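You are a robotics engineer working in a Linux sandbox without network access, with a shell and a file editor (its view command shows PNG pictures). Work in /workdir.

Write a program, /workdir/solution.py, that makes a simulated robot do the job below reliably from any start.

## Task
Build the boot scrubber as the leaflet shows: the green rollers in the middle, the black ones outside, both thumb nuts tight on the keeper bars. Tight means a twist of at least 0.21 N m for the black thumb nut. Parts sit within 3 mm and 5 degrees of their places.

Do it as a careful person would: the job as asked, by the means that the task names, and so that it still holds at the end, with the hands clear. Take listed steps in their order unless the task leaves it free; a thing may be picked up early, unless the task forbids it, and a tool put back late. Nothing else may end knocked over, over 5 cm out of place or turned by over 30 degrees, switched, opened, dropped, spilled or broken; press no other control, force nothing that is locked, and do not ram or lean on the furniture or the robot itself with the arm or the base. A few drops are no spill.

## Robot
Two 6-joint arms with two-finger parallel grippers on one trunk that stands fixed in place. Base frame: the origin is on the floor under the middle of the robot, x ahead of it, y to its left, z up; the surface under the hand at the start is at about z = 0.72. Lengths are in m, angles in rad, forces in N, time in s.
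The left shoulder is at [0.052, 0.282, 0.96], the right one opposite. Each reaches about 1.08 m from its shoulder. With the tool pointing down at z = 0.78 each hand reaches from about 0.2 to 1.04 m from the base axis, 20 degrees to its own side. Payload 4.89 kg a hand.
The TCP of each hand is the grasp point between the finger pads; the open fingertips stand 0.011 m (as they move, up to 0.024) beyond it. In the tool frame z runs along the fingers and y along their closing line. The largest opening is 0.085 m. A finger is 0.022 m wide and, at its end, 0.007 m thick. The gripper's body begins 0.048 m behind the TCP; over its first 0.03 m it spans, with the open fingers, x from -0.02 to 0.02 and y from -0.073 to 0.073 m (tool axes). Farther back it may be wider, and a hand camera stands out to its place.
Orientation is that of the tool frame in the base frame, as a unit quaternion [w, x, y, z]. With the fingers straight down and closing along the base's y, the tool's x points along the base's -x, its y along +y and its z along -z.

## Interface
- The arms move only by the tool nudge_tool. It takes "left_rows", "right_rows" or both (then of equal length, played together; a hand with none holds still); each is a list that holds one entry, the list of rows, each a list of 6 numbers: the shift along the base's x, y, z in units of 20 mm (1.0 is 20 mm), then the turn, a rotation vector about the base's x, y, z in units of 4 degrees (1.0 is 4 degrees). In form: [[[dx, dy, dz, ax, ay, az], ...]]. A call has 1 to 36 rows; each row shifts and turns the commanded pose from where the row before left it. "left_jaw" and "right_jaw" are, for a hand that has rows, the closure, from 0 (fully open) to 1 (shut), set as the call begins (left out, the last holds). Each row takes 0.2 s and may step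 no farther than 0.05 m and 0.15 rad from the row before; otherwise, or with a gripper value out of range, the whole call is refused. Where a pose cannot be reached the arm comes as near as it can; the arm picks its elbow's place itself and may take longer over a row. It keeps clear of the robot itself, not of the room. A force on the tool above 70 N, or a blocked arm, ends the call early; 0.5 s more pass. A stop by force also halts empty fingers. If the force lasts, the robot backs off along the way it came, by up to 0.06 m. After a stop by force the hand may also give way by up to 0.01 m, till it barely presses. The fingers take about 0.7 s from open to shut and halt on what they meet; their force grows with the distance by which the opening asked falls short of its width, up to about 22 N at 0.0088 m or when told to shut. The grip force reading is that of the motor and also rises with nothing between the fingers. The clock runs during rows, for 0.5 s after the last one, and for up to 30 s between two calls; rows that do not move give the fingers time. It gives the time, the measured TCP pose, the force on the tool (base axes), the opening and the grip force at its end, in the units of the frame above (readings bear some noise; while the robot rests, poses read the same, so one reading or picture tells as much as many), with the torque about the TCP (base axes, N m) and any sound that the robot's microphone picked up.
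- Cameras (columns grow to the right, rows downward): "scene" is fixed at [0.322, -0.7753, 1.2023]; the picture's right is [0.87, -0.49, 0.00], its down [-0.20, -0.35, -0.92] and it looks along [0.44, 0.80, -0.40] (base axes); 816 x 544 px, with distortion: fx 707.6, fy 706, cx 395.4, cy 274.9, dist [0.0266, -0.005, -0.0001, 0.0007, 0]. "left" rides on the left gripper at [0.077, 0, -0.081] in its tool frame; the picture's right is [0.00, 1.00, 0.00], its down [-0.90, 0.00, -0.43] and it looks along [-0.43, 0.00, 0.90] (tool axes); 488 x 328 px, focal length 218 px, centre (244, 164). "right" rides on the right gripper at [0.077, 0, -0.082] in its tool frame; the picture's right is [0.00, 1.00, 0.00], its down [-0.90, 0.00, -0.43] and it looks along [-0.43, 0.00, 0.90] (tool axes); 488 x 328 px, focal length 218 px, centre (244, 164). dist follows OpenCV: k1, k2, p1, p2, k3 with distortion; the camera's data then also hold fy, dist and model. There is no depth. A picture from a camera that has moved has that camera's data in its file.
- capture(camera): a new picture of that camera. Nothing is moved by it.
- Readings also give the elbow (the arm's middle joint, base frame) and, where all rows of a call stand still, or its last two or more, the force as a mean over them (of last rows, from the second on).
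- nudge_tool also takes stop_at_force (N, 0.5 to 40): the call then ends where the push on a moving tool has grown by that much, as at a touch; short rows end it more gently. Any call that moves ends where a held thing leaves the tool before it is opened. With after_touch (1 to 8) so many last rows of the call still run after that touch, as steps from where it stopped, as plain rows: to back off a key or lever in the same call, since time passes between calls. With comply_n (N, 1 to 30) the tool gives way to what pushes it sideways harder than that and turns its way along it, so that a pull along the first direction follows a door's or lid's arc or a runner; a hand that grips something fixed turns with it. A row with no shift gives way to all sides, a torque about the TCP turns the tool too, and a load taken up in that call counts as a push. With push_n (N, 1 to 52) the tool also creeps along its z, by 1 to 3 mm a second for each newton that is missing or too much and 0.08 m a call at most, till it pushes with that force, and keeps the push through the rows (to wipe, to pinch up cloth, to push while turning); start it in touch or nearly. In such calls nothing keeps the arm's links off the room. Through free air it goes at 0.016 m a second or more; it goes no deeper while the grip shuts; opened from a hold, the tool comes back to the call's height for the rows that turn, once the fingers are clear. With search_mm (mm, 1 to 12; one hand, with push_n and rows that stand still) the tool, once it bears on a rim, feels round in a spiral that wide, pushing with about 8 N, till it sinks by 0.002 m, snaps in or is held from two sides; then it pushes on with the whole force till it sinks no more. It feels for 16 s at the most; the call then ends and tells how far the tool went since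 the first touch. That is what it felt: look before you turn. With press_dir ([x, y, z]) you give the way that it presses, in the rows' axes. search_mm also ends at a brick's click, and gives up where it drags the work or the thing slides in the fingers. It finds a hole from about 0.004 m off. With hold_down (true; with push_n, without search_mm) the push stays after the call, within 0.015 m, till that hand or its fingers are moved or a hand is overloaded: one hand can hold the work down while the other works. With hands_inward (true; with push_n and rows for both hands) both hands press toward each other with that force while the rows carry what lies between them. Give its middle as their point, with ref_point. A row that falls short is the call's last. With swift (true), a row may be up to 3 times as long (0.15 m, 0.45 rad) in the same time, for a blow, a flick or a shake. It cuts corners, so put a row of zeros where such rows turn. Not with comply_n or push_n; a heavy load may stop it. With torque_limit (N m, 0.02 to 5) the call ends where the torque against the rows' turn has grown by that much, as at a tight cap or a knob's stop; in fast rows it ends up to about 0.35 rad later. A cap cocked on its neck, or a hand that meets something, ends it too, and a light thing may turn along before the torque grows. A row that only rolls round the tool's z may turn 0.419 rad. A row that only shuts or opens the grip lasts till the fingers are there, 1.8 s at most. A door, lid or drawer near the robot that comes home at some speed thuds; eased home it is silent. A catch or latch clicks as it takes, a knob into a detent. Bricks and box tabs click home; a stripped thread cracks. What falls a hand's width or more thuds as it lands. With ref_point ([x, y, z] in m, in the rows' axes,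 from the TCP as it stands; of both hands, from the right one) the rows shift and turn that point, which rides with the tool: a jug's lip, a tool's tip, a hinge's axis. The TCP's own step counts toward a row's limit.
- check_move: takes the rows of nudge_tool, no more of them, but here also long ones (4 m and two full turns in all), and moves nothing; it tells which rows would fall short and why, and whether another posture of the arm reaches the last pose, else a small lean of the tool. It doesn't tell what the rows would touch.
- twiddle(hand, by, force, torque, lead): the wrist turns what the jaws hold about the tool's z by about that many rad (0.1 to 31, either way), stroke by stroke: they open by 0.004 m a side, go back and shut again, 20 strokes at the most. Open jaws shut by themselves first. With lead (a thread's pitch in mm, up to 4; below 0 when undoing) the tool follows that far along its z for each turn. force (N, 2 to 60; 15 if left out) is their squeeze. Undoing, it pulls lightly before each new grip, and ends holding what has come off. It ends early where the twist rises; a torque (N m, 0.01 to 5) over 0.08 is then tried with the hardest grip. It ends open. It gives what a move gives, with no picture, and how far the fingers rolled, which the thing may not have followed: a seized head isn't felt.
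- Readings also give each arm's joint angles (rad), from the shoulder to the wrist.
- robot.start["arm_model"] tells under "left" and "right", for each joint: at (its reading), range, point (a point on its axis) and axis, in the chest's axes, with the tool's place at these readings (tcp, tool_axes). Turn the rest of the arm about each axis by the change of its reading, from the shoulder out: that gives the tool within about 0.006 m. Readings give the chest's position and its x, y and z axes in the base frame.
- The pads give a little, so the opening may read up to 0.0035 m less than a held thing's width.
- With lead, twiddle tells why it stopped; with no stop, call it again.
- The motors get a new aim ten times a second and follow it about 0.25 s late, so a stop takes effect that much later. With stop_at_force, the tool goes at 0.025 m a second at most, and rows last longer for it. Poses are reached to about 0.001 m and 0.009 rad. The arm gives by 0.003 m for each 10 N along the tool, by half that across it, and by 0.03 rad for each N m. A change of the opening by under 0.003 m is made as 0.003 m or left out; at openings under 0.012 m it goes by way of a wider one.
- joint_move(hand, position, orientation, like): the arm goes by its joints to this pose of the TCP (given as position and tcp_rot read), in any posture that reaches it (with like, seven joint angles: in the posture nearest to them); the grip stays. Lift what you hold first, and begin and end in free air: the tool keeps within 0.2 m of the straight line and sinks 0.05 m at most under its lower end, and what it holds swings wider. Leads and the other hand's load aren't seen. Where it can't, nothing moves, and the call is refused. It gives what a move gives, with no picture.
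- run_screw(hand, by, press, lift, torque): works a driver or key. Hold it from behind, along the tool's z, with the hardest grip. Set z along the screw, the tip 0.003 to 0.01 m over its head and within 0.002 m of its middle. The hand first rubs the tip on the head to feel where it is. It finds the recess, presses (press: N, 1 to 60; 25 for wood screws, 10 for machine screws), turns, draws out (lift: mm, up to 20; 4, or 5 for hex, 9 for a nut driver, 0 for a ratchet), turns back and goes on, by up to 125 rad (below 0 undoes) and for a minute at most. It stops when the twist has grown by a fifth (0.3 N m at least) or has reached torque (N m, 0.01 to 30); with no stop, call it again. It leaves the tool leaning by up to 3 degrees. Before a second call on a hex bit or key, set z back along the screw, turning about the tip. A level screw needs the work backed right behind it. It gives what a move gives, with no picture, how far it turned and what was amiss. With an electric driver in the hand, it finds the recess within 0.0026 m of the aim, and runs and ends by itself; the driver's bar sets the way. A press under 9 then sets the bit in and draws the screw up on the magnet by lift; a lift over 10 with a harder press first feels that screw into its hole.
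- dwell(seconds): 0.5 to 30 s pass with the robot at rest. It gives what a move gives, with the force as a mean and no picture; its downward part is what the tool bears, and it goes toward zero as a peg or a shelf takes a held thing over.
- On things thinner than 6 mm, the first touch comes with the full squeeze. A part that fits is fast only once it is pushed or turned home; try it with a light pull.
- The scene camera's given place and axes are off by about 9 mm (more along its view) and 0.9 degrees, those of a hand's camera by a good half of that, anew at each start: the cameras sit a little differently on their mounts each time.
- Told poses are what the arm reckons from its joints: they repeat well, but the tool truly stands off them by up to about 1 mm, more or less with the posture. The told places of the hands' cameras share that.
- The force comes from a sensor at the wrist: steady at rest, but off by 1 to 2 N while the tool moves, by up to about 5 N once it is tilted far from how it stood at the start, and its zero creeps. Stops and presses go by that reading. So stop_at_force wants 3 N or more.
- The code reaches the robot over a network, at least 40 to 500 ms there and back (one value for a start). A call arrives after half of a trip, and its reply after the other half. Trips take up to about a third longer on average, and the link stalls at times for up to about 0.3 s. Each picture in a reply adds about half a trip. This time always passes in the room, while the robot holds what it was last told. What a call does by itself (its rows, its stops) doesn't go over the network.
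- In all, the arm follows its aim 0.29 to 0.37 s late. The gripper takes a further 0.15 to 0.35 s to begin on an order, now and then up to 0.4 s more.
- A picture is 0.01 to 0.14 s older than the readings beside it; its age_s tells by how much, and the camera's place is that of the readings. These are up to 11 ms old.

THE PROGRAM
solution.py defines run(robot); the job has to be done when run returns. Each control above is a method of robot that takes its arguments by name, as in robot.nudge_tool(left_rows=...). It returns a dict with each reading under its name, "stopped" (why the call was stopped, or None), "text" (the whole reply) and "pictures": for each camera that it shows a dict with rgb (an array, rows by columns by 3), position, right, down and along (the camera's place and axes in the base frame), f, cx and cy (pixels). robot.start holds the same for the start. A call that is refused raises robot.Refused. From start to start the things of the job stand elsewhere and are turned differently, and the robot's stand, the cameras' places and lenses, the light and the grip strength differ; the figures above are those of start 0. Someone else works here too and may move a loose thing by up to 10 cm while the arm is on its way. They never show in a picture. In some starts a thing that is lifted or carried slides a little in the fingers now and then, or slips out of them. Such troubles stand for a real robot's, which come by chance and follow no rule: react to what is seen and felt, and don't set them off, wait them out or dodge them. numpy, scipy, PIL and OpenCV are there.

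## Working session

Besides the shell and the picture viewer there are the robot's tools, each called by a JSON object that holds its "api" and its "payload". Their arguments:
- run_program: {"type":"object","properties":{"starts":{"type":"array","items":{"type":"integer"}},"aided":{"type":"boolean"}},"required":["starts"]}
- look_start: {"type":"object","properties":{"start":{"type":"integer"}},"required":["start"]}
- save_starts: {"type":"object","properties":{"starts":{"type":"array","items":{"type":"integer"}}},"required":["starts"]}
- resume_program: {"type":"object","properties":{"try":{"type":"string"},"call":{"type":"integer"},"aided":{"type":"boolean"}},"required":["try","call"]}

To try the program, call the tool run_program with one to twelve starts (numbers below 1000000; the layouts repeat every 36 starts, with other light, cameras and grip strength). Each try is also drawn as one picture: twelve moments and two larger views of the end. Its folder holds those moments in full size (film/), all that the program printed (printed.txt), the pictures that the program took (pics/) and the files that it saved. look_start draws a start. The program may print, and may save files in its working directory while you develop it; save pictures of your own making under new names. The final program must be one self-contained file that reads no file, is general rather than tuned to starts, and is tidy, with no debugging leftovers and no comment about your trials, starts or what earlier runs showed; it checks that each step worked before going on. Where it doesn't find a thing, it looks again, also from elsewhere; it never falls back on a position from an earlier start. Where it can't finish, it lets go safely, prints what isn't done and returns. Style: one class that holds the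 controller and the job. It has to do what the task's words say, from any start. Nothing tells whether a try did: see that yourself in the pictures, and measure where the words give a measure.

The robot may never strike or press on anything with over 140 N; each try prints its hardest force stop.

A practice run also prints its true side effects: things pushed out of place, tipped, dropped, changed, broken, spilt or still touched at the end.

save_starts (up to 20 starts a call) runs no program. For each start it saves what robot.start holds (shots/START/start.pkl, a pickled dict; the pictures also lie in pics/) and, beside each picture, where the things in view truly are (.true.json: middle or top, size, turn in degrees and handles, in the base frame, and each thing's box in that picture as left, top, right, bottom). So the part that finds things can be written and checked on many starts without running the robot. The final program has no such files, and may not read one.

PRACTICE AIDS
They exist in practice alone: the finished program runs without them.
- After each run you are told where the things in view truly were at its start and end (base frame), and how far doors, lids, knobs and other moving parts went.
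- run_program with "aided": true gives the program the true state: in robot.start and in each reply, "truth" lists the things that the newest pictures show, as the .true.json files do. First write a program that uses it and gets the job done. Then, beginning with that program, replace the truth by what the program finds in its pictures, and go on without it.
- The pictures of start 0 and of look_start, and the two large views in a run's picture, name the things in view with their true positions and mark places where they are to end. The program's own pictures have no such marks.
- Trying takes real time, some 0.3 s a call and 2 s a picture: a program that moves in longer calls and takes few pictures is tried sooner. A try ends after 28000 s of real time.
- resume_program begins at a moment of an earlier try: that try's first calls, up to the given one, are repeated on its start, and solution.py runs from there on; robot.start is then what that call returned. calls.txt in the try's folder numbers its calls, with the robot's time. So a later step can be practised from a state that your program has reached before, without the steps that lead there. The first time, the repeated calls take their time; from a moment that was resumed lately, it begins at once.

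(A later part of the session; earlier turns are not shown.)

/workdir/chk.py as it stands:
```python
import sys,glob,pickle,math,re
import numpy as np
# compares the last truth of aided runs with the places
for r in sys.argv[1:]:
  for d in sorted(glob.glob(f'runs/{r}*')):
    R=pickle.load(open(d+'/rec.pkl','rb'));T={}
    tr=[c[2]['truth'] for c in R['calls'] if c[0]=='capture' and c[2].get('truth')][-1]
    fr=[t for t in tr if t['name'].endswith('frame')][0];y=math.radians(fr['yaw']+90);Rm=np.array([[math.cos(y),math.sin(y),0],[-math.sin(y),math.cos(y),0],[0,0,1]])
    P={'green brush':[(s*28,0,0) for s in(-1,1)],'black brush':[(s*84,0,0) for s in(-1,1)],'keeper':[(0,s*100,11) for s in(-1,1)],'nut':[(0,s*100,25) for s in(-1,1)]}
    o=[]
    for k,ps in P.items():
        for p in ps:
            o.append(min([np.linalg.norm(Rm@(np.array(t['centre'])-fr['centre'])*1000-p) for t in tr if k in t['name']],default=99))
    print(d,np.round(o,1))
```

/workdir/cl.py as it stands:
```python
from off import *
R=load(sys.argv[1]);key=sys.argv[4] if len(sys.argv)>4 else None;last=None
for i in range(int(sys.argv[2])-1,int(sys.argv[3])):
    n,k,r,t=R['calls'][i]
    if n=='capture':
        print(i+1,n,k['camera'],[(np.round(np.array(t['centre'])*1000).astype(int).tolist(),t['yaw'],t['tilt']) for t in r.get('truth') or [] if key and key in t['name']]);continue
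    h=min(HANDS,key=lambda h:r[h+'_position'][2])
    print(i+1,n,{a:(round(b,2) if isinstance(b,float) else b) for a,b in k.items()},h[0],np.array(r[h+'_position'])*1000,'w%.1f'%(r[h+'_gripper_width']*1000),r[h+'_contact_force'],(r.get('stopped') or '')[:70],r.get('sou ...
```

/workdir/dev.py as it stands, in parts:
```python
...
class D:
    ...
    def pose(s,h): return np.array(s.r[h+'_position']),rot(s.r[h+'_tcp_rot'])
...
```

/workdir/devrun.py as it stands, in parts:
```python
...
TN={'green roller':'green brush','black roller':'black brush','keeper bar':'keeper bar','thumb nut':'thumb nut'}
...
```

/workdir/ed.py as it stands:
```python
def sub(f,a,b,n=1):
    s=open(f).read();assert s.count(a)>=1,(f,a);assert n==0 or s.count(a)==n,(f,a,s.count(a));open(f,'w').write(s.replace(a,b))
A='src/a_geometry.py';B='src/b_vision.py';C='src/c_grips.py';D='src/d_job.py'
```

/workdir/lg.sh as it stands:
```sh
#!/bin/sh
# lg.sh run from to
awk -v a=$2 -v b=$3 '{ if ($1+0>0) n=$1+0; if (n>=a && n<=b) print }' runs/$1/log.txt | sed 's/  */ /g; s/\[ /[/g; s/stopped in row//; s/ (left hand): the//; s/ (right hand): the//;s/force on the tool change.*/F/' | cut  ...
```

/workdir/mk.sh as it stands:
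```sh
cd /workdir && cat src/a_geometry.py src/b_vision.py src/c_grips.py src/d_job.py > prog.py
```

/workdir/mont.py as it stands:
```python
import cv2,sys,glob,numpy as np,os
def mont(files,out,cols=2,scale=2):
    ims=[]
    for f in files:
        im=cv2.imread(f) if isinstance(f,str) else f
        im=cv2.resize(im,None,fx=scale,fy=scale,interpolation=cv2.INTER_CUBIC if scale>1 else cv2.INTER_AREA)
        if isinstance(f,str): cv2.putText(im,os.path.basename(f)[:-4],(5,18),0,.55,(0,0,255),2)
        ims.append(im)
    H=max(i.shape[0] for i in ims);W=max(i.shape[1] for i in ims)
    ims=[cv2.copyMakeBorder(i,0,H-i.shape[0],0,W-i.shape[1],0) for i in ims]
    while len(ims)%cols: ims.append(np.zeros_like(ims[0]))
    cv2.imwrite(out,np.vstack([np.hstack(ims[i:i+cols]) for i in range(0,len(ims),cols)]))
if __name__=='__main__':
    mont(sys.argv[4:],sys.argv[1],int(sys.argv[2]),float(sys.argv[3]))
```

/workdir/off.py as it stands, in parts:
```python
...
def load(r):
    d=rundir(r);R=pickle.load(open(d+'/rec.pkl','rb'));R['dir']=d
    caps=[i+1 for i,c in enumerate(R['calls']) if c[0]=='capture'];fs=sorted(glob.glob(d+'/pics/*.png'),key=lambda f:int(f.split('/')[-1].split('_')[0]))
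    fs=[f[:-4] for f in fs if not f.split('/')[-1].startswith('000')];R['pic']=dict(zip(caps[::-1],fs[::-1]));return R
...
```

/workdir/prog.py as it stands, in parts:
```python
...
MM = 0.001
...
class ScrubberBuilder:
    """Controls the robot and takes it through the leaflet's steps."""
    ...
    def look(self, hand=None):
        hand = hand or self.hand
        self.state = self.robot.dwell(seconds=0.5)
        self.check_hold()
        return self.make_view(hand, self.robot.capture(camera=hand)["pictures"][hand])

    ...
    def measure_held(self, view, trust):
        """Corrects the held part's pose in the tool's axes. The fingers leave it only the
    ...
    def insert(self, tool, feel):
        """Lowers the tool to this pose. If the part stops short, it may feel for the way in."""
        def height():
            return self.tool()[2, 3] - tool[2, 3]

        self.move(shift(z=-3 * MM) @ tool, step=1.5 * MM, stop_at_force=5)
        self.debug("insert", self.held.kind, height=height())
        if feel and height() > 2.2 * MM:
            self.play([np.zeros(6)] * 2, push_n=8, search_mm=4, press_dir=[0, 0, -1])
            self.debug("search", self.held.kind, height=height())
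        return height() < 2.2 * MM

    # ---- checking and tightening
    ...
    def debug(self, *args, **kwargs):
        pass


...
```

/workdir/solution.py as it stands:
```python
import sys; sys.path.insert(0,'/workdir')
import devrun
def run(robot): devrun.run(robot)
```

{"api": "run_program", "payload": {"starts": [21,25,26,27,28,29,33], "aided": true}}

```text
start 21: the program ran to its end; ended at 1014 s after 383 calls; force stops 0; side effects: none; picture: runs/022_start21/film.png
truly, at the start (base frame, m): black brush roller middle [0.773, 0.156, 0.754], turned 0.0 degrees; green brush roller middle [0.773, 0.218, 0.754], turned 0.0 degrees; green brush roller middle [0.773, -0.176, 0.754], turned 0.0 degrees; black brush roller middle [0.773, -0.238, 0.754], turned 0.0 degrees; yellow keeper bar middle [0.773, 0.28, 0.738], turned -90.0 degrees; yellow keeper bar middle [0.773, -0.3, 0.738], turned -90.0 degrees; black thumb nut middle [0.707, 0.346, 0.74], turned 152.0 degrees; black thumb nut middle [0.764, -0.416, 0.728], turned 24.0 degrees; boot scrubber frame middle [0.773, -0.01, 0.763], turned -90.0 degrees; boot scrubber kit board middle [0.763, -0.01, 0.739], turned -90.0 degrees; blue work t-shirt middle [0.855, 0.502, 0.774], its own corners (two of the hem, then the upper outer ends) [[0.894, 0.581, 0.722], [0.853, 0.537, 0.721], [0.801, 0.586, 0.746], [0.837, 0.58, 0.721]], the middle of its top edge [0.847, 0.486, 0.813], 10% lying open
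truly, at the end (base frame, m): black brush roller middle [0.856, -0.01, 0.763], turned -90.0 degrees; green brush roller middle [0.744, -0.01, 0.763], turned -90.0 degrees; green brush roller middle [0.8, -0.011, 0.763], turned 90.0 degrees; black brush roller middle [0.689, -0.01, 0.763], turned 90.0 degrees; yellow keeper bar middle [0.772, 0.09, 0.774], turned -90.0 degrees; yellow keeper bar middle [0.773, -0.11, 0.774], turned -90.0 degrees; black thumb nut middle [0.773, 0.09, 0.788], turned 111.0 degrees; black thumb nut middle [0.773, -0.11, 0.788], turned 52.0 degrees
['383 >> Built; both thumb nuts bore 0.28 N m.'] 8 {'l': 0.28, 'r': 0.28}

start 25: the program ran to its end; ended at 1084 s after 386 calls; force stops 0; side effects: none; picture: runs/022_start25/film.png
truly, at the start (base frame, m): black brush roller middle [0.823, 0.206, 0.754], turned 0.0 degrees; green brush roller middle [0.823, 0.268, 0.754], turned 0.0 degrees; green brush roller middle [0.823, -0.126, 0.754], turned 0.0 degrees; black brush roller middle [0.823, -0.188, 0.754], turned 0.0 degrees; yellow keeper bar middle [0.823, 0.33, 0.738], turned -90.0 degrees; yellow keeper bar middle [0.823, -0.25, 0.738], turned -90.0 degrees; black thumb nut middle [0.81, 0.401, 0.74], turned 159.0 degrees; black thumb nut middle [0.841, -0.3, 0.74], turned 27.0 degrees; boot scrubber frame middle [0.823, 0.04, 0.763], turned -90.0 degrees; boot scrubber kit board middle [0.813, 0.04, 0.739], turned -90.0 degrees; blue work t-shirt middle [0.905, 0.552, 0.774], its own corners (two of the hem, then the upper outer ends) [[0.944, 0.631, 0.722], [0.903, 0.587, 0.721], [0.851, 0.636, 0.746], [0.887, 0.63, 0.721]], the middle of its top edge [0.897, 0.536, 0.813], 10% lying open
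truly, at the end (base frame, m): black brush roller middle [0.907, 0.039, 0.763], turned -90.0 degrees; green brush roller middle [0.795, 0.039, 0.763], turned -90.0 degrees; green brush roller middle [0.851, 0.039, 0.763], turned 90.0 degrees; black brush roller middle [0.739, 0.04, 0.763], turned 90.0 degrees; yellow keeper bar middle [0.823, 0.14, 0.774], turned -90.0 degrees; yellow keeper bar middle [0.822, -0.061, 0.774], turned -90.0 degrees; black thumb nut middle [0.823, 0.14, 0.788], turned 101.0 degrees; black thumb nut middle [0.823, -0.06, 0.788], turned 15.0 degrees
['386 >> Built; both thumb nuts bore 0.28 N m.'] 8 {'r': 0.28, 'l': 0.28}

start 26: the program ran to its end; ended at 1277 s after 431 calls; force stops 0; side effects: none; picture: runs/022_start26/film.png
truly, at the start (base frame, m): black brush roller middle [0.773, 0.106, 0.754], turned 0.0 degrees; green brush roller middle [0.773, 0.168, 0.754], turned 0.0 degrees; green brush roller middle [0.773, -0.226, 0.754], turned 0.0 degrees; black brush roller middle [0.773, -0.288, 0.754], turned 0.0 degrees; yellow keeper bar middle [0.773, 0.23, 0.738], turned -90.0 degrees; yellow keeper bar middle [0.773, -0.35, 0.738], turned -90.0 degrees; black thumb nut middle [0.698, 0.286, 0.74], turned 41.0 degrees; black thumb nut middle [0.854, -0.463, 0.728], turned 41.0 degrees; boot scrubber frame middle [0.773, -0.06, 0.763], turned -90.0 degrees; boot scrubber kit board middle [0.763, -0.06, 0.739], turned -90.0 degrees; blue work t-shirt middle [0.855, 0.452, 0.774], its own corners (two of the hem, then the upper outer ends) [[0.894, 0.531, 0.722], [0.853, 0.487, 0.721], [0.801, 0.536, 0.746], [0.837, 0.53, 0.721]], the middle of its top edge [0.847, 0.436, 0.813], 10% lying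 open
truly, at the end (base frame, m): black brush roller middle [0.858, -0.061, 0.763], turned 90.0 degrees; green brush roller middle [0.746, -0.059, 0.763], turned -90.0 degrees; green brush roller middle [0.801, -0.06, 0.763], turned 90.0 degrees; black brush roller middle [0.69, -0.061, 0.763], turned 90.0 degrees; yellow keeper bar middle [0.773, 0.04, 0.774], turned -90.0 degrees; yellow keeper bar middle [0.773, -0.161, 0.774], turned -90.0 degrees; black thumb nut middle [0.773, 0.04, 0.788], turned 75.0 degrees; black thumb nut middle [0.773, -0.16, 0.788], turned 96.0 degrees
['295 >> Trying again: the fingers did not close on the thumb nut.', '431 >> Built; both thumb nuts bore 0.28 N m.'] 8 {'l': 0.28, 'r': 0.28}

start 27: the program ran to its end; ended at 1106 s after 416 calls; force stops 0; side effects: none; picture: runs/022_start27/film.png
truly, at the start (base frame, m): black brush roller middle [0.773, 0.106, 0.754], turned 0.0 degrees; green brush roller middle [0.773, 0.168, 0.754], turned 0.0 degrees; green brush roller middle [0.773, -0.226, 0.754], turned 0.0 degrees; black brush roller middle [0.773, -0.288, 0.754], turned 0.0 degrees; yellow keeper bar middle [0.773, 0.23, 0.738], turned -90.0 degrees; yellow keeper bar middle [0.773, -0.35, 0.738], turned -90.0 degrees; black thumb nut middle [0.709, 0.289, 0.74], turned 45.0 degrees; black thumb nut middle [0.791, -0.466, 0.728], turned 166.0 degrees; boot scrubber frame middle [0.773, -0.06, 0.763], turned -90.0 degrees; boot scrubber kit board middle [0.763, -0.06, 0.739], turned -90.0 degrees; blue work t-shirt middle [0.855, 0.452, 0.774], its own corners (two of the hem, then the upper outer ends) [[0.894, 0.531, 0.722], [0.853, 0.487, 0.721], [0.801, 0.536, 0.746], [0.837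, 0.53, 0.721]], the middle of its top edge [0.847, 0.436, 0.813], 10% lying open
truly, at the end (base frame, m): black brush roller middle [0.857, -0.06, 0.763], turned 90.0 degrees; green brush roller middle [0.745, -0.06, 0.763], turned -90.0 degrees; green brush roller middle [0.8, -0.061, 0.763], turned 90.0 degrees; black brush roller middle [0.688, -0.061, 0.763], turned 90.0 degrees; yellow keeper bar middle [0.773, 0.039, 0.774], turned -90.0 degrees; yellow keeper bar middle [0.773, -0.16, 0.774], turned -90.0 degrees; black thumb nut middle [0.772, 0.04, 0.788], turned 4.0 degrees; black thumb nut middle [0.773, -0.16, 0.788], turned -164.0 degrees
['416 >> Built; both thumb nuts bore 0.28 N m.'] 8 {'l': 0.28, 'r': 0.28}

start 28: the program ran to its end; ended at 1070 s after 389 calls; force stops 0; side effects: none; picture: runs/022_start28/film.png
truly, at the start (base frame, m): black brush roller middle [0.723, 0.156, 0.754], turned 0.0 degrees; green brush roller middle [0.723, 0.218, 0.754], turned 0.0 degrees; green brush roller middle [0.723, -0.176, 0.754], turned 0.0 degrees; black brush roller middle [0.723, -0.238, 0.754], turned 0.0 degrees; yellow keeper bar middle [0.723, 0.28, 0.738], turned -90.0 degrees; yellow keeper bar middle [0.723, -0.3, 0.738], turned -90.0 degrees; black thumb nut middle [0.837, 0.334, 0.74], turned -66.0 degrees; black thumb nut middle [0.814, -0.425, 0.728], turned 19.0 degrees; boot scrubber frame middle [0.723, -0.01, 0.763], turned -90.0 degrees; boot scrubber kit board middle [0.713, -0.01, 0.739], turned -90.0 degrees; blue work t-shirt middle [0.805, 0.502, 0.774], its own corners (two of the hem, then the upper outer ends) [[0.844, 0.581, 0.722], [0.803, 0.538, 0.721], [0.751, 0.586, 0.746],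 [0.787, 0.58, 0.721]], the middle of its top edge [0.797, 0.486, 0.813], 10% lying open
truly, at the end (base frame, m): black brush roller middle [0.807, -0.011, 0.763], turned 90.0 degrees; green brush roller middle [0.751, -0.01, 0.763], turned 90.0 degrees; green brush roller middle [0.695, -0.01, 0.763], turned 90.0 degrees; black brush roller middle [0.639, -0.011, 0.763], turned 90.0 degrees; yellow keeper bar middle [0.724, 0.09, 0.774], turned -90.0 degrees; yellow keeper bar middle [0.723, -0.111, 0.774], turned -90.0 degrees; black thumb nut middle [0.723, 0.09, 0.788], turned -107.0 degrees; black thumb nut middle [0.723, -0.11, 0.788], turned 23.0 degrees
['389 >> Built; both thumb nuts bore 0.28 N m.'] 8 {'l': 0.28, 'r': 0.28}

start 29: the program ran to its end; ended at 1106 s after 388 calls; force stops 0; side effects: none; picture: runs/022_start29/film.png
truly, at the start (base frame, m): black brush roller middle [0.773, 0.156, 0.754], turned 0.0 degrees; green brush roller middle [0.773, 0.218, 0.754], turned 0.0 degrees; green brush roller middle [0.773, -0.176, 0.754], turned 0.0 degrees; black brush roller middle [0.773, -0.238, 0.754], turned 0.0 degrees; yellow keeper bar middle [0.773, 0.28, 0.738], turned -90.0 degrees; yellow keeper bar middle [0.773, -0.3, 0.738], turned -90.0 degrees; black thumb nut middle [0.757, 0.326, 0.74], turned 81.0 degrees; black thumb nut middle [0.778, -0.363, 0.74], turned -120.0 degrees; boot scrubber frame middle [0.773, -0.01, 0.763], turned -90.0 degrees; boot scrubber kit board middle [0.763, -0.01, 0.739], turned -90.0 degrees; blue work t-shirt middle [0.855, 0.502, 0.774], its own corners (two of the hem, then the upper outer ends) [[0.894, 0.581, 0.722], [0.853, 0.537, 0.721], [0.801, 0.586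, 0.746], [0.837, 0.58, 0.721]], the middle of its top edge [0.847, 0.486, 0.813], 10% lying open
truly, at the end (base frame, m): black brush roller middle [0.857, -0.01, 0.763], turned -90.0 degrees; green brush roller middle [0.745, -0.009, 0.763], turned -90.0 degrees; green brush roller middle [0.801, -0.011, 0.763], turned 90.0 degrees; black brush roller middle [0.689, -0.01, 0.763], turned 90.0 degrees; yellow keeper bar middle [0.772, 0.09, 0.774], turned -90.0 degrees; yellow keeper bar middle [0.773, -0.111, 0.774], turned -90.0 degrees; black thumb nut middle [0.773, 0.09, 0.788], turned 44.0 degrees; black thumb nut middle [0.773, -0.11, 0.788], turned -132.0 degrees
['388 >> Built; both thumb nuts bore 0.28 N m.'] 8 {'l': 0.28, 'r': 0.28}

start 33: the program ran to its end; ended at 1130 s after 413 calls; force stops 0; side effects: none; picture: runs/022_start33/film.png
truly, at the start (base frame, m): black brush roller middle [0.823, 0.206, 0.754], turned 0.0 degrees; green brush roller middle [0.823, 0.268, 0.754], turned 0.0 degrees; green brush roller middle [0.823, -0.126, 0.754], turned 0.0 degrees; black brush roller middle [0.823, -0.188, 0.754], turned 0.0 degrees; yellow keeper bar middle [0.806, 0.372, 0.738], turned -58.0 degrees; yellow keeper bar middle [0.823, -0.25, 0.738], turned -90.0 degrees; black thumb nut middle [0.936, 0.402, 0.74], turned -20.0 degrees; black thumb nut middle [0.839, -0.355, 0.728], turned 38.0 degrees
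truly, at the end (base frame, m): black brush roller middle [0.907, 0.04, 0.763], turned -90.0 degrees; green brush roller middle [0.796, 0.039, 0.763], turned -90.0 degrees; green brush roller middle [0.852, 0.04, 0.763], turned 90.0 degrees; black brush roller middle [0.739, 0.039, 0.763], turned 90.0 degrees; yellow keeper bar middle [0.823, 0.14, 0.774], turned -90.0 degrees; yellow keeper bar middle [0.823, -0.061, 0.774], turned -90.0 degrees; black thumb nut middle [0.823, 0.14, 0.788], turned -68.0 degrees; black thumb nut middle [0.823, -0.06, 0.788], turned 109.0 degrees
['413 >> Built; both thumb nuts bore 0.28 N m.'] 8 {'r': 0.28, 'l': 0.28}
```

```bash
cd /workdir && cat sm.py | head -30; python3 sm.py 022 | cut -c1-200 | head -60; python3 chk.py 022; python3 -c "
import cv2
im=cv2.imread('start0/pics/000_scene.png');print(im.shape)"
```

```text
import sys,glob,re
for r in sys.argv[1:]:
  for d in sorted(glob.glob(f'runs/{r}*')):
    L=[re.sub(r'\[ ','[',re.sub(' +',' ',l.strip())) for l in open(d+'/log.txt')]
    print('==',d)
    def vec(l,key):
        m=re.search(key+r'\[([^\]]*)\]',l);return [float(x) for x in m.group(1).split()] if m else [0,0,0]
    for i,l in enumerate(L):
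        w=l.split();tag=w[3] if len(w)>3 else '';m=re.search(r' m(\d\.\d\d) ',l);m=float(m.group(1)) if m else 1
        e=max(map(abs,vec(l,'err')));show='>>' in l and 'Built' not in l or 'Error' in l or 'File' in l
        if tag=='calib': show=m<.85
        if tag in('inspect','pre','held'): show=m<.55 or e>2.2
        if tag=='held': show|=max(map(abs,vec(l,'start err')))>2.2
        if tag=='follow': show=m<.6 or e>1.7
        if tag=='sits': show=m<.5 or sum(x*x for x in vec(l,' d'))>2.2**2 or float(re.search(r'share (\S+)',l).group(1))<.55
        if tag in('insert','search'): show=tag=='search' or abs(float(re.search(r' h(\S+)',l).group(1)))>1.6
        if tag=='bears': show='torque grew' not in l
        if w[0]=='plan': show=float(w[1])>5
        if show: print(re.sub(r'stopped in row| \((left|right) hand\): the|force on the tool change.*',' ',l)[:190])
== runs/022_start21
== runs/022_start25
115 t215 l held green roller m0.67 n81 d[0.3 0. 0.1][0. 0. -0.2] err[0.2 -0.2 2.3] dyaw -0.1 other 0.69 [0.2 -0.1 0.3] 0 start err[0.1 0.1 2.2] dyaw 0.1
115 t215 l follow m0.97 n108 d[-0. -0.2 -0.1][0. 0. 0.] err[0.4 -0.3 1.8] 0.09
132 t247 l follow m0.93 n413 d[-0.2 0.1 0.2][0. 0. -0.1] err[0.2 -0.2 2. ] 0.03
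150 t288 l held black roller m0.83 n102 d[0.4 -0.1 -0. ][0. 0. -0.2] err[0.1 0.2 3.2] dyaw -0.1 other 0.82 [0.4 -0.1 -0.1] 0 start err[0.1 0.6 3.2] dyaw 0.1
167 t320 l follow m0.93 n370 d[-0.4 0.2 0.2][0. 0. -0.] err[0.2 -0. 1.9] 0.05
253 t500 l follow m0.85 n64 d[0.3 0.1 -0. ][0. 0. 0.] err[0.6 0.1 1.9] 0.06
290 t577 r follow m0.57 n16 d[0.1 -0.5 -0. ][0. 0. 0.] err[-0.1 -0.3 1.3] 0.07
== runs/022_start26
115 t241 l held green roller m0.75 n92 d[0.8 0.2 0.1][0. 0. -0.2] err[0.5 -1.3 2.3] dyaw -0.5 other 0.77 [0.7 0.1 0.4] 0 start err[0.4 -0.5 2.2] dyaw -0.3
156 t326 r insert black roller h3.6 F[-0.1, 0.4, 1.9] T[0.12, 0.04, 0.01] w36.8 g31.2   12   
225 t485 r held keeper bar m0.87 n123 d[0.2 0. -3.8][-0. -0.4 0. ] err[-0. 0.1 0.5] dyaw 0.3 tilt 1/1 other 0.87 [0.3 0. -3.9] -0 start err[-0.3 0. 4.3] dyaw 0.3 tilt 0/1
295 >> Trying again: the fingers did not close on the thumb nut.
394 t1033 r held thumb nut m0.94 n38 d[-0.5 0. -0.6][-0. -0.3 0. ] err[-0.5 0.3 2. ] tilt 0/0 other 0.94 [0.1 0.1 -1.3] -2 start err[-0.1 0.3 2.6] tilt 0/0
== runs/022_start27
85 t147 r insert green roller h2.6 F[0.4, 0.2, -0.2] T[0.11, 0.0, -0.05] w36.3 g39.6   13   
131 t232 l insert green roller h3.5 F[0.4, 0.1, -0.5] T[-0.13, 0.04, 0.02] w36.3 g40.2   12   
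141 t245 l insert green roller h3.1 F[0.2, 0.0, 0.5] T[-0.09, 0.01, 0.02] w36.3 g39.9   13   
142 t252 l search green roller h-0.0 F[-1.0, -0.6, 0.8] T[0.12, 0.07, -0.17] w36.7 g39.5   2 (left hand): it sank and bears again, or is
240 t443 r held keeper bar m0.89 n125 d[-0.3 0. -3. ][-0. -0. 0.1] err[0. 0.4 -0.1] dyaw 0.1 tilt 0/0 other 0.90 [-0.2 0.1 -3.2] -0 start err[0.4 0.3 2.9] dyaw 0.0 tilt 0/0
280 t522 l insert keeper bar h8.6 F[1.8, 0.2, -1.3] T[0.0, 0.09, 0.02] w19.9 g40.2   17   
290 t534 l insert keeper bar h20.2 F[2.2, -0.4, -1.3] T[0.03, 0.15, 0.01] w19.9 g39.5   9   
291 t541 l search keeper bar h-0.3 F[0.7, 0.6, -0.1] T[-0.03, -0.01, 0.04] w19.9 g40.0   2 (left hand): it sank and bears again, or is
== runs/022_start28
== runs/022_start29
156 t302 l insert black roller h7.5 F[-0.3, -0.8, 2.5] T[0.22, -0.09, -0.01] w36.4 g43.8   10   
160 t307 l held black roller m0.76 n70 d[-0. 0. -0.1][0. -0.1 -0. ] err[0.3 -2.5 1.2] dyaw -0.1 other 0.80 [0.3 0.1 2.4] -6 start err[0.3 -2.5 1.3] dyaw -0.1
196 t382 r held black roller m0.78 n74 d[0.2 0.1 -0.1][0. -0.1 -0.1] err[-0.8 0.4 2.7] dyaw 0.0 other 0.79 [0.2 0.1 -0.2] -0 start err[-0.7 0.2 2.8] dyaw 0.2
== runs/022_start33
148 t279 l held black roller m0.68 n93 d[0.2 0.1 -0.1][-0. 0.1 -0.1] err[0.2 -0.7 5.1] dyaw -0.3 other 0.69 [0.2 0. -0.2] 0 start err[0.2 -0.5 5.2] dyaw -0.2
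154 t290 l insert black roller h4.1 F[-0.2, 0.4, 2.2] T[-0.27, 0.02, -0.03] w36.7 g33.6   13   
158 t294 l held black roller m0.76 n94 d[-0.6 -0.1 -0.5][-0. -0.1 -0.1] err[0.1 -0. 4.7] dyaw 0.0 other 0.78 [-0.4 -0.2 -0.9] -0 start err[0.2 -0.6 5.3] dyaw 0.1
164 t304 l insert black roller h3.1 F[-1.4, 0.5, 1.9] T[-0.27, 0.05, -0.24] w36.7 g34.3   13   
165 t309 l search black roller h2.7 F[1.0, 0.5, 1.3] T[-0.06, 0.01, -0.02] w36.7 g34.3   2 (left hand): it sank and bears again, or is
169 t313 l held black roller m0.73 n94 d[-0. -0.1 -0.4][-0. -0.1 -0.1] err[-0.3 0.3 3.5] dyaw -0.1 other 0.76 [0.1 -0. -0.7] -0 start err[-0.2 0.3 3.9] dyaw -0.0
175 t323 l insert black roller h3.0 F[-0.1, -0.4, 1.4] T[-0.15, 0.02, 0.02] w36.7 g33.7   12   
176 t334 l search black roller h1.6 F[-3.0, 0.8, 0.2] T[-0.04, 0.06, 0.42] w36.7 g33.3   2 (left hand): it sank and bears again, or is
206 t397 r held black roller m0.69 n82 d[1.4 -0.2 0. ][-0. 0.1 0.2] err[-0.4 1.8 3. ] dyaw 0.4 other 0.71 [1.4 -0.1 0.1] 0 start err[-0.6 0.4 2.9] dyaw 0.2
212 t407 r insert black roller h5.0 F[0.2, 0.0, 0.3] T[0.04, 0.02, -0.02] w36.4 g33.0   12   
runs/022_start21 [1.  1.4 0.  1.  0.  1.  0.  0. ]
runs/022_start25 [1.  1.  0.  1.  1.4 0.  0.  0. ]
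runs/022_start26 [1.4 0.  1.4 1.4 1.  0.  0.  0. ]
runs/022_start27 [0.  1.4 1.4 0.  0.  1.  0.  1. ]
runs/022_start28 [0. 0. 1. 1. 1. 1. 0. 0.]
runs/022_start29 [1. 1. 0. 0. 1. 1. 0. 0.]
runs/022_start33 [1.4 1.  1.  0.  1.  0.  0.  0. ]
(544, 816, 3)
```

View /workdir/runs/022_start26/film.png

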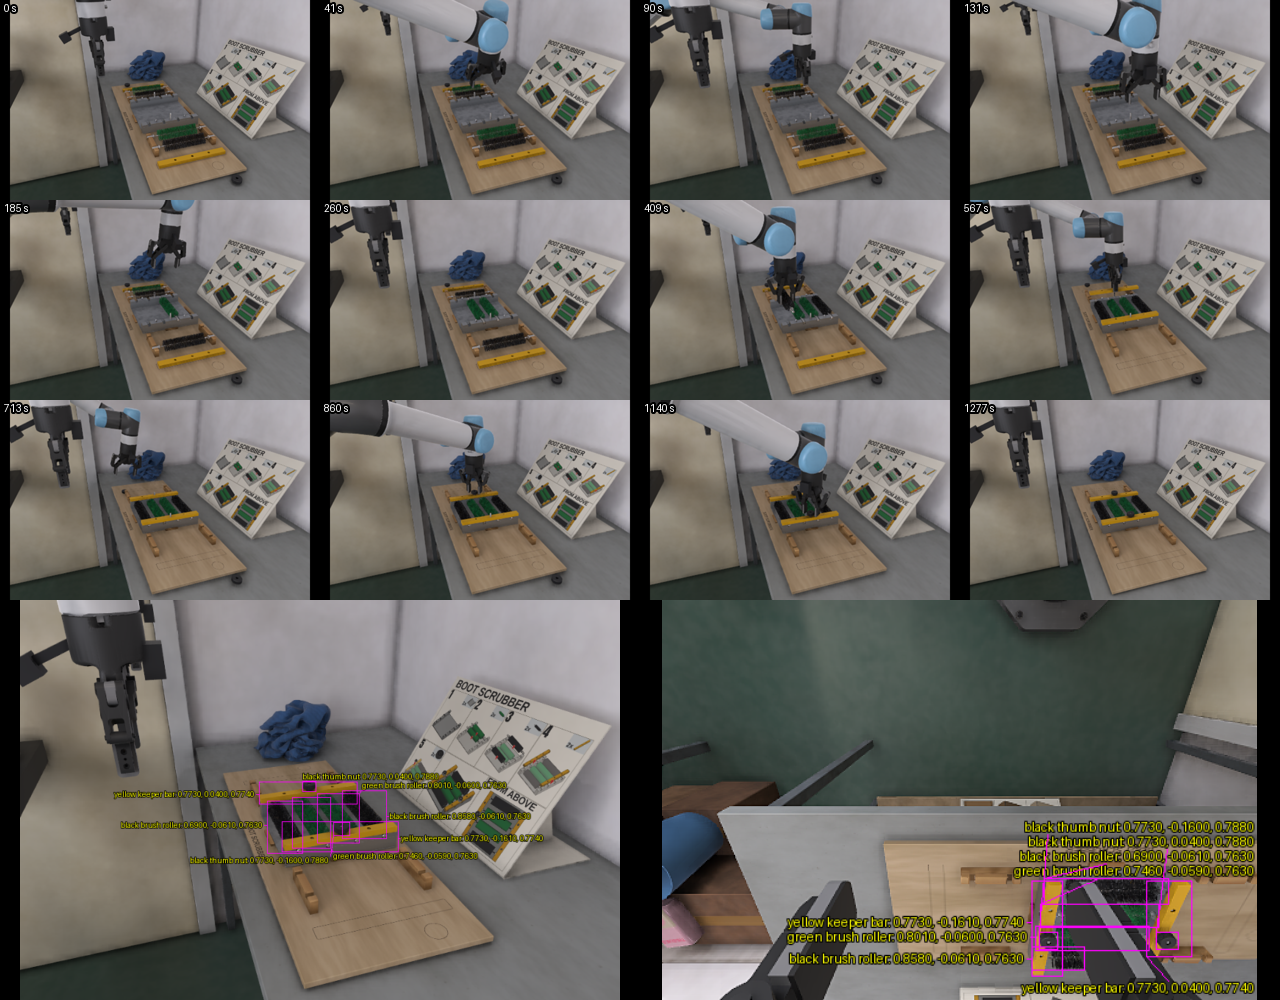

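```bash
cd /workdir && ls runs/022_start26/film | head -20; python3 -c "
import cv2,glob
f=sorted(glob.glob('runs/022_start26/film/*.png'));print(f)
im=cv2.imread('start0/pics/000_scene.png');im=cv2.imread('shots/26/pics/000_scene.png');c=im[90:400,500:816];cv2.imwrite('v1.png',cv2.resize(c,None,fx=3.5,fy=3.5,interpolation=cv2.INTER_CUBIC))"; ls *.png | head -30
```

```text
00_0s.png
01_41s.png
02_90s.png
03_131s.png
04_185s.png
05_260s.png
06_409s.png
07_567s.png
08_713s.png
09_860s.png
10_1140s.png
11_1277s.png
['runs/022_start26/film/00_0s.png', 'runs/022_start26/film/01_41s.png', 'runs/022_start26/film/02_90s.png', 'runs/022_start26/film/03_131s.png', 'runs/022_start26/film/04_185s.png', 'runs/022_start26/film/05_260s.png', 'runs/022_start26/film/06_409s.png', 'runs/022_start26/film/07_567s.png', 'runs/022_start26/film/08_713s.png', 'runs/022_start26/film/09_860s.png', 'runs/022_start26/film/10_1140s.png', 'runs/022_start26/film/11_1277s.png']
v1.png
```

View /workdir/v1.png

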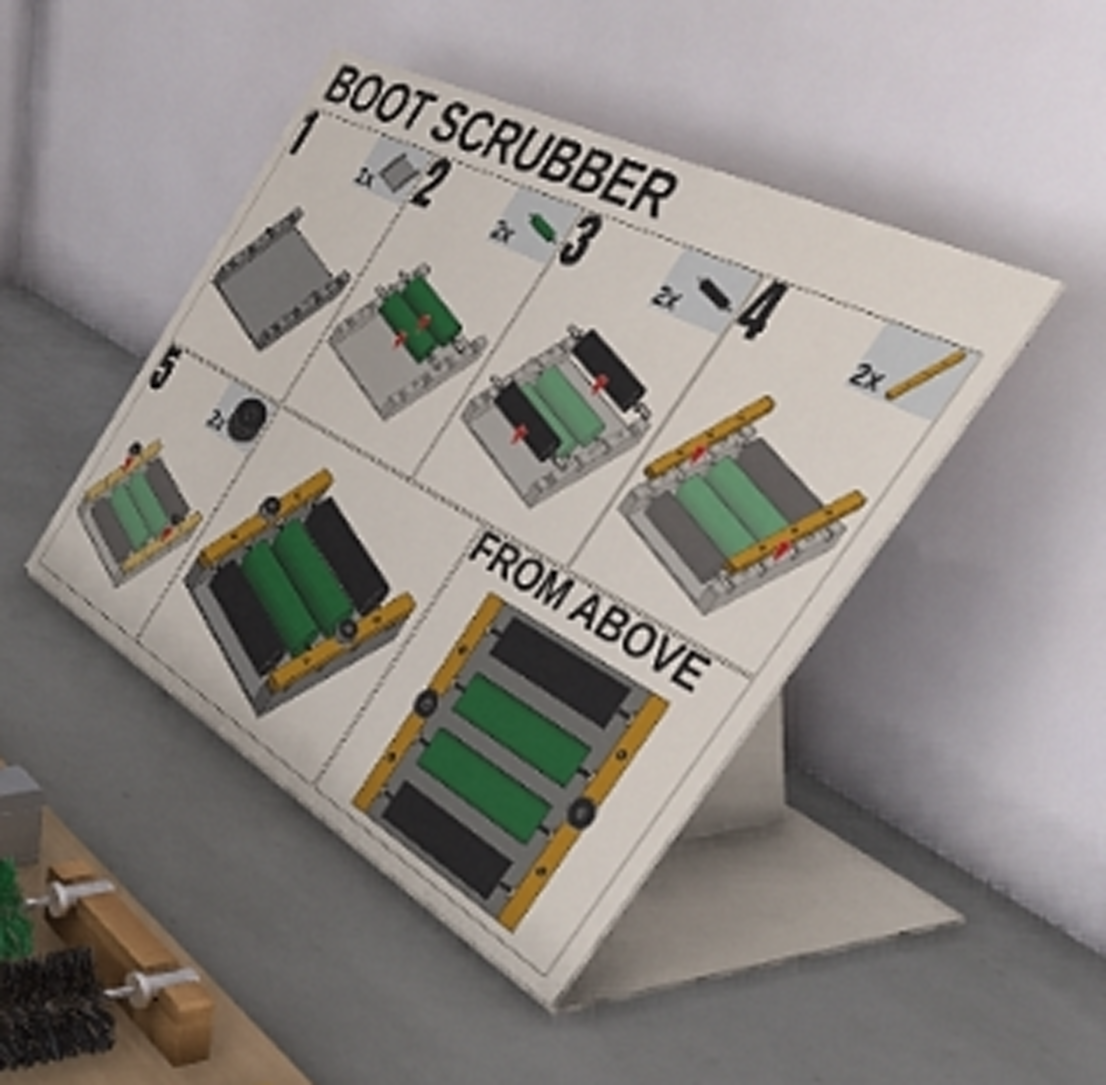

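```bash
cd /workdir && cat > e4.py <<'E'
from ed import *
sub(D,'''        """Lowers the tool to this pose. If the part stops short, it may feel for the way in."""
''','''        """Lowers the tool to this pose, and tells whether it got there. If the part stops short,
        it may feel for the way in. A roller hangs less surely in the fingers than the rest."""
''')
sub(D,'''            self.debug("search", self.held.kind, height=height())
''','''            self.debug("search", self.held.kind, height=height())
            return height() < (4 if "roller" in self.held.kind else 2.2) * MM
''')
E
python3 e4.py && sh mk.sh && printf "import sys; sys.path.insert(0,'/workdir')\nimport devrun\ndef run(robot): devrun.run(robot, resume=('021_start19', 445))\n" > solution.py; python3 -c "import devrun"
```

```text
(no output)
```

{"api": "resume_program", "payload": {"try": "021_start19", "call": 445, "aided": true}}

```text
start 19: the program ran to its end; ended at 1509 s after 202 calls; force stops 0; side effects: none; picture: runs/023_start19/film.png
truly, at the start (base frame, m): black brush roller middle [0.723, 0.106, 0.754], turned 0.0 degrees; green brush roller middle [0.723, 0.168, 0.754], turned 0.0 degrees; green brush roller middle [0.723, -0.226, 0.754], turned 0.0 degrees; black brush roller middle [0.723, -0.288, 0.754], turned 0.0 degrees; yellow keeper bar middle [0.723, 0.23, 0.738], turned -90.0 degrees; yellow keeper bar middle [0.723, -0.35, 0.738], turned -90.0 degrees; black thumb nut middle [0.88, 0.163, 0.728], turned 17.0 degrees; black thumb nut middle [0.78, -0.474, 0.728], turned 62.0 degrees; boot scrubber frame middle [0.723, -0.06, 0.763], turned -90.0 degrees; boot scrubber kit board middle [0.713, -0.06, 0.739], turned -90.0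 degrees; blue work t-shirt middle [0.805, 0.452, 0.774], its own corners (two of the hem, then the upper outer ends) [[0.844, 0.531, 0.722], [0.803, 0.488, 0.721], [0.751, 0.536, 0.746], [0.787, 0.53, 0.721]], the middle of its top edge [0.797, 0.436, 0.813], 10% lying open
truly, at the end (base frame, m): black brush roller middle [0.639, -0.06, 0.763], turned 90.0 degrees; green brush roller middle [0.694, -0.059, 0.763], turned -90.0 degrees; green brush roller middle [0.751, -0.06, 0.763], turned 90.0 degrees; black brush roller middle [0.807, -0.061, 0.763], turned 90.0 degrees; yellow keeper bar middle [0.723, 0.04, 0.774], turned -90.0 degrees; yellow keeper bar middle [0.723, -0.16, 0.774], turned 90.0 degrees; black thumb nut middle [0.723, 0.04, 0.788], turned -15.0 degrees; black thumb nut middle [0.723, -0.16, 0.788], turned 3.0 degrees
['19 >> A keeper bar was laid handier.', '126 >> Trying again: the thumb nut slipped out of the fingers.', '202 >> Built; both thumb nuts bore 0.28 N m.'] 8 {'l': 0.28, 'r': 0.28}
```

```bash
cd /workdir && cat > solution.py <<'E'
import sys; sys.path.insert(0,'/workdir')
import devrun
from devrun import *
def act(b):
    first=[1];orig=b.left_to_do
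    def ltd():
        if first:
            first.pop();b.measure_held(b.look(),.15)
        return orig()
    b.left_to_do=ltd
    b.tighten=lambda name:b.twists.update({name:0})
    fo=b.fit_one
    def fit_one(kind):
        if kind=='thumb nut': b.fitted|={'left thumb nut','right thumb nut'};b.twists={'left thumb nut':0,'right thumb nut':0}
        else: fo(kind)
    b.fit_one=fit_one
    ScrubberBuilder.run(b)
def run(robot): devrun.run(robot, resume=('021_start19', 483), action=act)
E
```

```text
(no output)
```

{"api": "resume_program", "payload": {"try": "021_start19", "call": 483, "aided": true}}

```text
start 19: the program ran to its end; ended at 1091 s after 122 calls; force stops 0; side effects: none; picture: runs/024_start19/film.png
truly, at the start (base frame, m): black brush roller middle [0.723, 0.106, 0.754], turned 0.0 degrees; green brush roller middle [0.723, 0.168, 0.754], turned 0.0 degrees; green brush roller middle [0.723, -0.226, 0.754], turned 0.0 degrees; black brush roller middle [0.723, -0.288, 0.754], turned 0.0 degrees; yellow keeper bar middle [0.723, 0.23, 0.738], turned -90.0 degrees; yellow keeper bar middle [0.723, -0.35, 0.738], turned -90.0 degrees; black thumb nut middle [0.88, 0.163, 0.728], turned 17.0 degrees; black thumb nut middle [0.78, -0.474, 0.728], turned 62.0 degrees; boot scrubber frame middle [0.723, -0.06, 0.763], turned -90.0 degrees; boot scrubber kit board middle [0.713, -0.06, 0.739], turned -90.0 degrees; blue work t-shirt middle [0.805, 0.452, 0.774], its own corners (two of the hem, then the upper outer ends) [[0.844, 0.531, 0.722], [0.803, 0.488, 0.721], [0.751, 0.536, 0.746], [0.787, 0.53, 0.721]], the middle of its top edge [0.797, 0.436, 0.813], 10% lying open
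truly, at the end (base frame, m): black brush roller middle [0.639, -0.06, 0.763], turned 90.0 degrees; green brush roller middle [0.694, -0.059, 0.763], turned -90.0 degrees; green brush roller middle [0.751, -0.06, 0.763], turned 90.0 degrees; black brush roller middle [0.807, -0.061, 0.763], turned 90.0 degrees; yellow keeper bar middle [0.722, 0.04, 0.774], turned -90.0 degrees; yellow keeper bar middle [0.723, -0.16, 0.774], turned 90.0 degrees; black thumb nut middle [0.88, 0.163, 0.728], turned 17.0 degrees; black thumb nut middle [0.78, -0.474, 0.728], turned 62.0 degrees
['3 >> Trying again: the keeper bar lies askew in the fingers.', '5 >> Trying again: the keeper bar slipped between the fingers.', '45 >> Trying again: the keeper bar slipped out of the fingers.', '88 >> A keeper bar was laid handier.', '122 >> Built; both thumb nuts bore 0 N m.'] 8 {'l': 0, 'r': 0}
```

```bash
cd /workdir && sh lg.sh 024_start19 0 200 170 | grep -v 'sits.*roller'; python3 cl.py 024_start19 1 14
```

```text
 3 >> Trying again: the keeper bar lies askew in the fingers.
 5 >> Trying again: the keeper bar slipped between the fingers.
 17 t888 r follow m0.88 n297 d[-0.4 -0. 0. ][0. 0. -0.1] err[-0.8 -0.3 0.2] -0.14
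 17 t888 r sits left keeper bar m0.75 n410 d[-0.1 0.6 -0.9][2.6 0.2 -0.2] share 0.77 err[0.3 0.3 -0.7] dyaw -0.4 tilt 3/0
 30 t908 l leaflet score 1.08 [220. -48.] -10
 30 t908 l survey ke[-45 -142 8]s0.70m0.48; th[157 223 -3]s0.93m0.85; th[56 -413 -2]s0.84m0.99; th[-50 -134 55]s0.59m0.34; th[-48 132 55]s0.49m0.25; th[-22 -126 55]s0.47m
 36 t923 l inspect keeper bar m0.81 n333 d[-0.2 0.2 0.1][-0.9 -0. 0.2] share 0.79 err[0.1 -0.1 0.4] dyaw -88.7 tilt 90/90
 40 t935 r pre keeper bar m0.68 n171 d[-0.2 -0.4 -0.1][0.1 -0.1 -0.5] share 0.80 err[-0.1 0. 0. ] dyaw -88.9 tilt 90/90
 plan 13.3 grip[-25. 25.9 5.5] pitch0 take c0.4 w32 lean12 put c8.9 w25 lean36 None
 45 >> Trying again: the keeper bar slipped out of the fingers.
 55 t962 r follow m0.89 n304 d[-0.1 -0.2 0. ][0. 0. -0.1] err[-1. -0.5 0.2] -0.20
 55 t962 r sits left keeper bar m0.75 n417 d[-0.3 0.5 -0.9][1.9 0. -0.2] share 0.78 err[0.1 0. -0.7] dyaw -0.4 tilt 2/0
 68 t980 l leaflet score 1.09 [222. -44.] -10
 68 t980 l survey ke[-55 -144 22]s0.75m0.49; th[157 223 -3]s0.92m0.85; th[56 -413 -2]s0.84m0.99; th[-82 -114 5]s0.60m0.32; th[-48 132 55]s0.50m0.25
 74 t995 l inspect keeper bar m0.79 n321 d[0.4 -0. -0.9][5.1 -0. -0.3] share 0.78 err[-0.1 0.1 0.3] dyaw 8.8 tilt 90/90
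 78 t1008 r pre keeper bar m0.74 n160 d[-1.1 -0.1 -0. ][0.1 -0.1 -0.4] share 0.81 err[-1.2 0.1 0.1] dyaw 8.7 tilt 90/90
 plan 13.5 grip[0. 25.9 5.5] pitch0 take c1.1 w26 lean12 put c9.0 w25 lean36 None
 88 >> A keeper bar was laid handier.
 94 t1040 r inspect keeper bar m0.84 n367 d[0.1 -0.4 0.4][-6.3 0.1 -0. ] share 0.88 err[-0.4 0.8 -1. ] dyaw -0.1 tilt 0/0
 97 t1047 r pre keeper bar m0.97 n194 d[0.1 0.1 0.3][-0. -0. 0.] share 0.93 err[-0.3 0.9 -0.7] dyaw -0.1 tilt 0/0
 plan 0.7 grip[0. 0. 20.8] pitch0 take c0.1 w36 lean0 put c0.6 w29 lean0 right keeper bar
104 t1058 r held keeper bar m0.86 n124 d[0.7 -0.2 0.6][0. -0.1 0.2] err[0.4 0.1 -1.1] dyaw 0.2 tilt 0/1 other 0.86 [0.6 -0.2 0.6] -0 start err[-0.2 0.3 -1.7] dyaw 0.0 til
104 t1058 r follow m0.91 n67 d[0.7 0.1 0. ][0. 0. 0.1] err[-0.3 -0.4 0.2] -0.11
109 t1063 r entry right keeper bar
110 t1069 r insert keeper bar h-1.0 F[-0.5, -0.4, 0.3] T[0.02, -0.11, -0.02] w20.0 g38.9  22 F
110 t1069 r seated right keeper bar
121 t1087 r follow m0.88 n374 d[-0.5 0.5 -0.6][0. 0. -0.] err[-0.8 0.1 -0.4] -0.16
121 t1087 r sits right keeper bar m0.78 n423 d[0.1 -0. -0.2][-2.8 0.1 0.1] share 0.76 err[-1. 0.1 -0.6] dyaw -0.0 tilt 3/0
121 t1087 r sits left keeper bar m0.76 n406 d[-0.3 0. -0.1][2.3 0.1 -0.2] share 0.77 err[0.2 0.1 -0.5] dyaw -0.4 tilt 2/0
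122 >> Built; both thumb nuts bore 0 N m.
cpu 21
1 dwell {'seconds': 0.5} r [ 677.8 -200.8  819.7] w22.1 [0.2, 0.0, -0.5]  
2 dwell {'seconds': 0.5} r [ 677.8 -200.8  819.7] w22.1 [0.2, 0.0, -0.7]  
3 capture right []
4 nudge_tool {'stop_at_force': 4} r [ 678.4 -200.6  757. ] w12.0 [-0.1, 0.3, -0.3] stopped in row 15 (right hand): the force on the tool changed by as mu 
5 dwell {'seconds': 1.0} r [ 678.4 -200.6  757. ] w12.0 [-0.2, 0.1, -0.4]  
6 nudge_tool {'stop_at_force': 4} r [ 678.5 -200.6  756.8] w12.0 [-0.7, -0.1, 0.6] stopped in row 2 (right hand): the force on the tool changed by as muc 
7 nudge_tool {'right_jaw': 0.77} r [ 678.2 -200.8  756.6] w20.0 [0.0, -0.6, -0.4]  
8 nudge_tool {} r [ 676.5 -200.9  811.6] w20.0 [0.1, -0.1, -0.4]  
9 nudge_tool {'right_jaw': 0.0} r [716.6 -62.3 925.6] w84.8 [-0.5, -0.3, -0.7]  
10 dwell {'seconds': 0.5} r [717.4 -61.5 925.3] w84.8 [-0.2, -0.4, -0.7]  
11 capture right []
12 nudge_tool {'right_jaw': 0.0} r [741.4 -52.4 935.3] w84.8 [-0.1, 0.0, -0.8]  
13 dwell {'seconds': 0.5} r [741.5 -52.1 935.2] w84.8 [-0.3, 0.0, -0.8]  
14 capture right []
```

```bash
cd /workdir && cat > t5.py <<'E'
from off import *
from devrun import TN
T=[];F=[];miss=[]
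for d in sorted(glob.glob('runs/019*')+glob.glob('runs/02*')):
    R=pickle.load(open(d+'/rec.pkl','rb'))
    for e in R['events']:
        if e['tag'] not in('survey','inspect') or 'snap' not in e or not e['views'][0]['truth']: continue
        truth=[t for v in e['views'] for t in v['truth']]
        for p in e['snap']['loose']:
            if not hasattr(p,'match'): continue
            if e['tag']=='inspect' and norm(p.pose[:3,3]-e['pose'][:3,3])>.11: continue
            dd=min([norm((p.pose[:3,3]-t['centre'])[:2]) for t in truth if TN[p.kind] in t['name']],default=1)
            (T if dd<.03 else F).append((round(p.score,2),round(float(p.match),2),p.kind[:7],e['tag'][:3],d[5:],e['n'],((inv(e['kit'])@p.pose)[:3,3]*1000).round().tolist()))
T.sort();F.sort(reverse=True)
print(len(T),len(F));[print('T',t) for t in T[:14]];[print('F',t) for t in F[:14]];print(sorted(f[1] for f in F)[-10:])
E
python3 t5.py
```

```text
805 44
T (0.55, 0.83, 'black r', 'sur', '021_start12', 139, [-0.0, 166.0, 23.0])
T (0.56, 0.33, 'thumb n', 'sur', '023_start19', 148, [2.0, 120.0, 30.0])
T (0.6, 0.79, 'thumb n', 'sur', '019_start35', 57, [-2.0, -389.0, 1.0])
T (0.61, 0.31, 'thumb n', 'sur', '021_start17', 661, [-2.0, 120.0, 30.0])
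T (0.62, 0.8, 'black r', 'ins', '019_start4', 63, [1.0, -228.0, 21.0])
T (0.63, 0.59, 'thumb n', 'sur', '019_start4', 57, [118.0, 386.0, -2.0])
T (0.63, 0.99, 'thumb n', 'sur', '022_start28', 61, [92.0, -415.0, -2.0])
T (0.64, 0.3, 'thumb n', 'sur', '021_start17', 532, [2.0, 120.0, 30.0])
T (0.64, 0.79, 'green r', 'sur', '019_start7', 57, [156.0, -457.0, 9.0])
T (0.64, 0.99, 'thumb n', 'sur', '020_start10', 57, [6.0, -409.0, -1.0])
T (0.65, 0.22, 'thumb n', 'ins', '020_start3', 463, [-3.0, 112.0, -3.0])
T (0.65, 0.28, 'thumb n', 'sur', '021_start17', 618, [2.0, 120.0, 30.0])
T (0.65, 0.75, 'black r', 'ins', '019_start24', 63, [0.0, -228.0, 21.0])
T (0.66, 0.33, 'thumb n', 'sur', '020_start3', 454, [-6.0, 120.0, 30.0])
F (0.84, 0.25, 'thumb n', 'ins', '021_start12', 334, [12.0, 112.0, 5.0])
F (0.83, 0.54, 'thumb n', 'sur', '021_start17', 137, [-57.0, 176.0, 3.0])
F (0.8, 0.25, 'thumb n', 'ins', '021_start12', 334, [-14.0, 112.0, 5.0])
F (0.74, 0.41, 'thumb n', 'ins', '021_start12', 146, [-64.0, 163.0, 10.0])
F (0.74, 0.32, 'thumb n', 'sur', '021_start20', 177, [8.0, 178.0, 30.0])
F (0.74, 0.22, 'thumb n', 'ins', '021_start19', 452, [-16.0, -118.0, 5.0])
F (0.74, 0.19, 'thumb n', 'ins', '023_start19', 8, [-16.0, -122.0, 30.0])
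F (0.73, 0.17, 'thumb n', 'ins', '022_start28', 137, [-6.0, 112.0, 5.0])
F (0.72, 0.5, 'thumb n', 'sur', '021_start20', 177, [-57.0, 171.0, 8.0])
F (0.7, 0.41, 'thumb n', 'ins', '021_start17', 143, [57.0, 168.0, 28.0])
F (0.7, 0.39, 'thumb n', 'ins', '021_start12', 146, [58.0, 162.0, 36.0])
F (0.7, 0.13, 'thumb n', 'ins', '024_start19', 74, [-26.0, -120.0, 5.0])
F (0.69, 0.42, 'thumb n', 'sur', '021_start17', 137, [9.0, 172.0, 22.0])
F (0.67, 0.48, 'thumb n', 'sur', '021_start17', 137, [57.0, 170.0, 36.0])
[0.37, 0.38, 0.39, 0.41, 0.41, 0.42, 0.48, 0.5, 0.52, 0.54]
```

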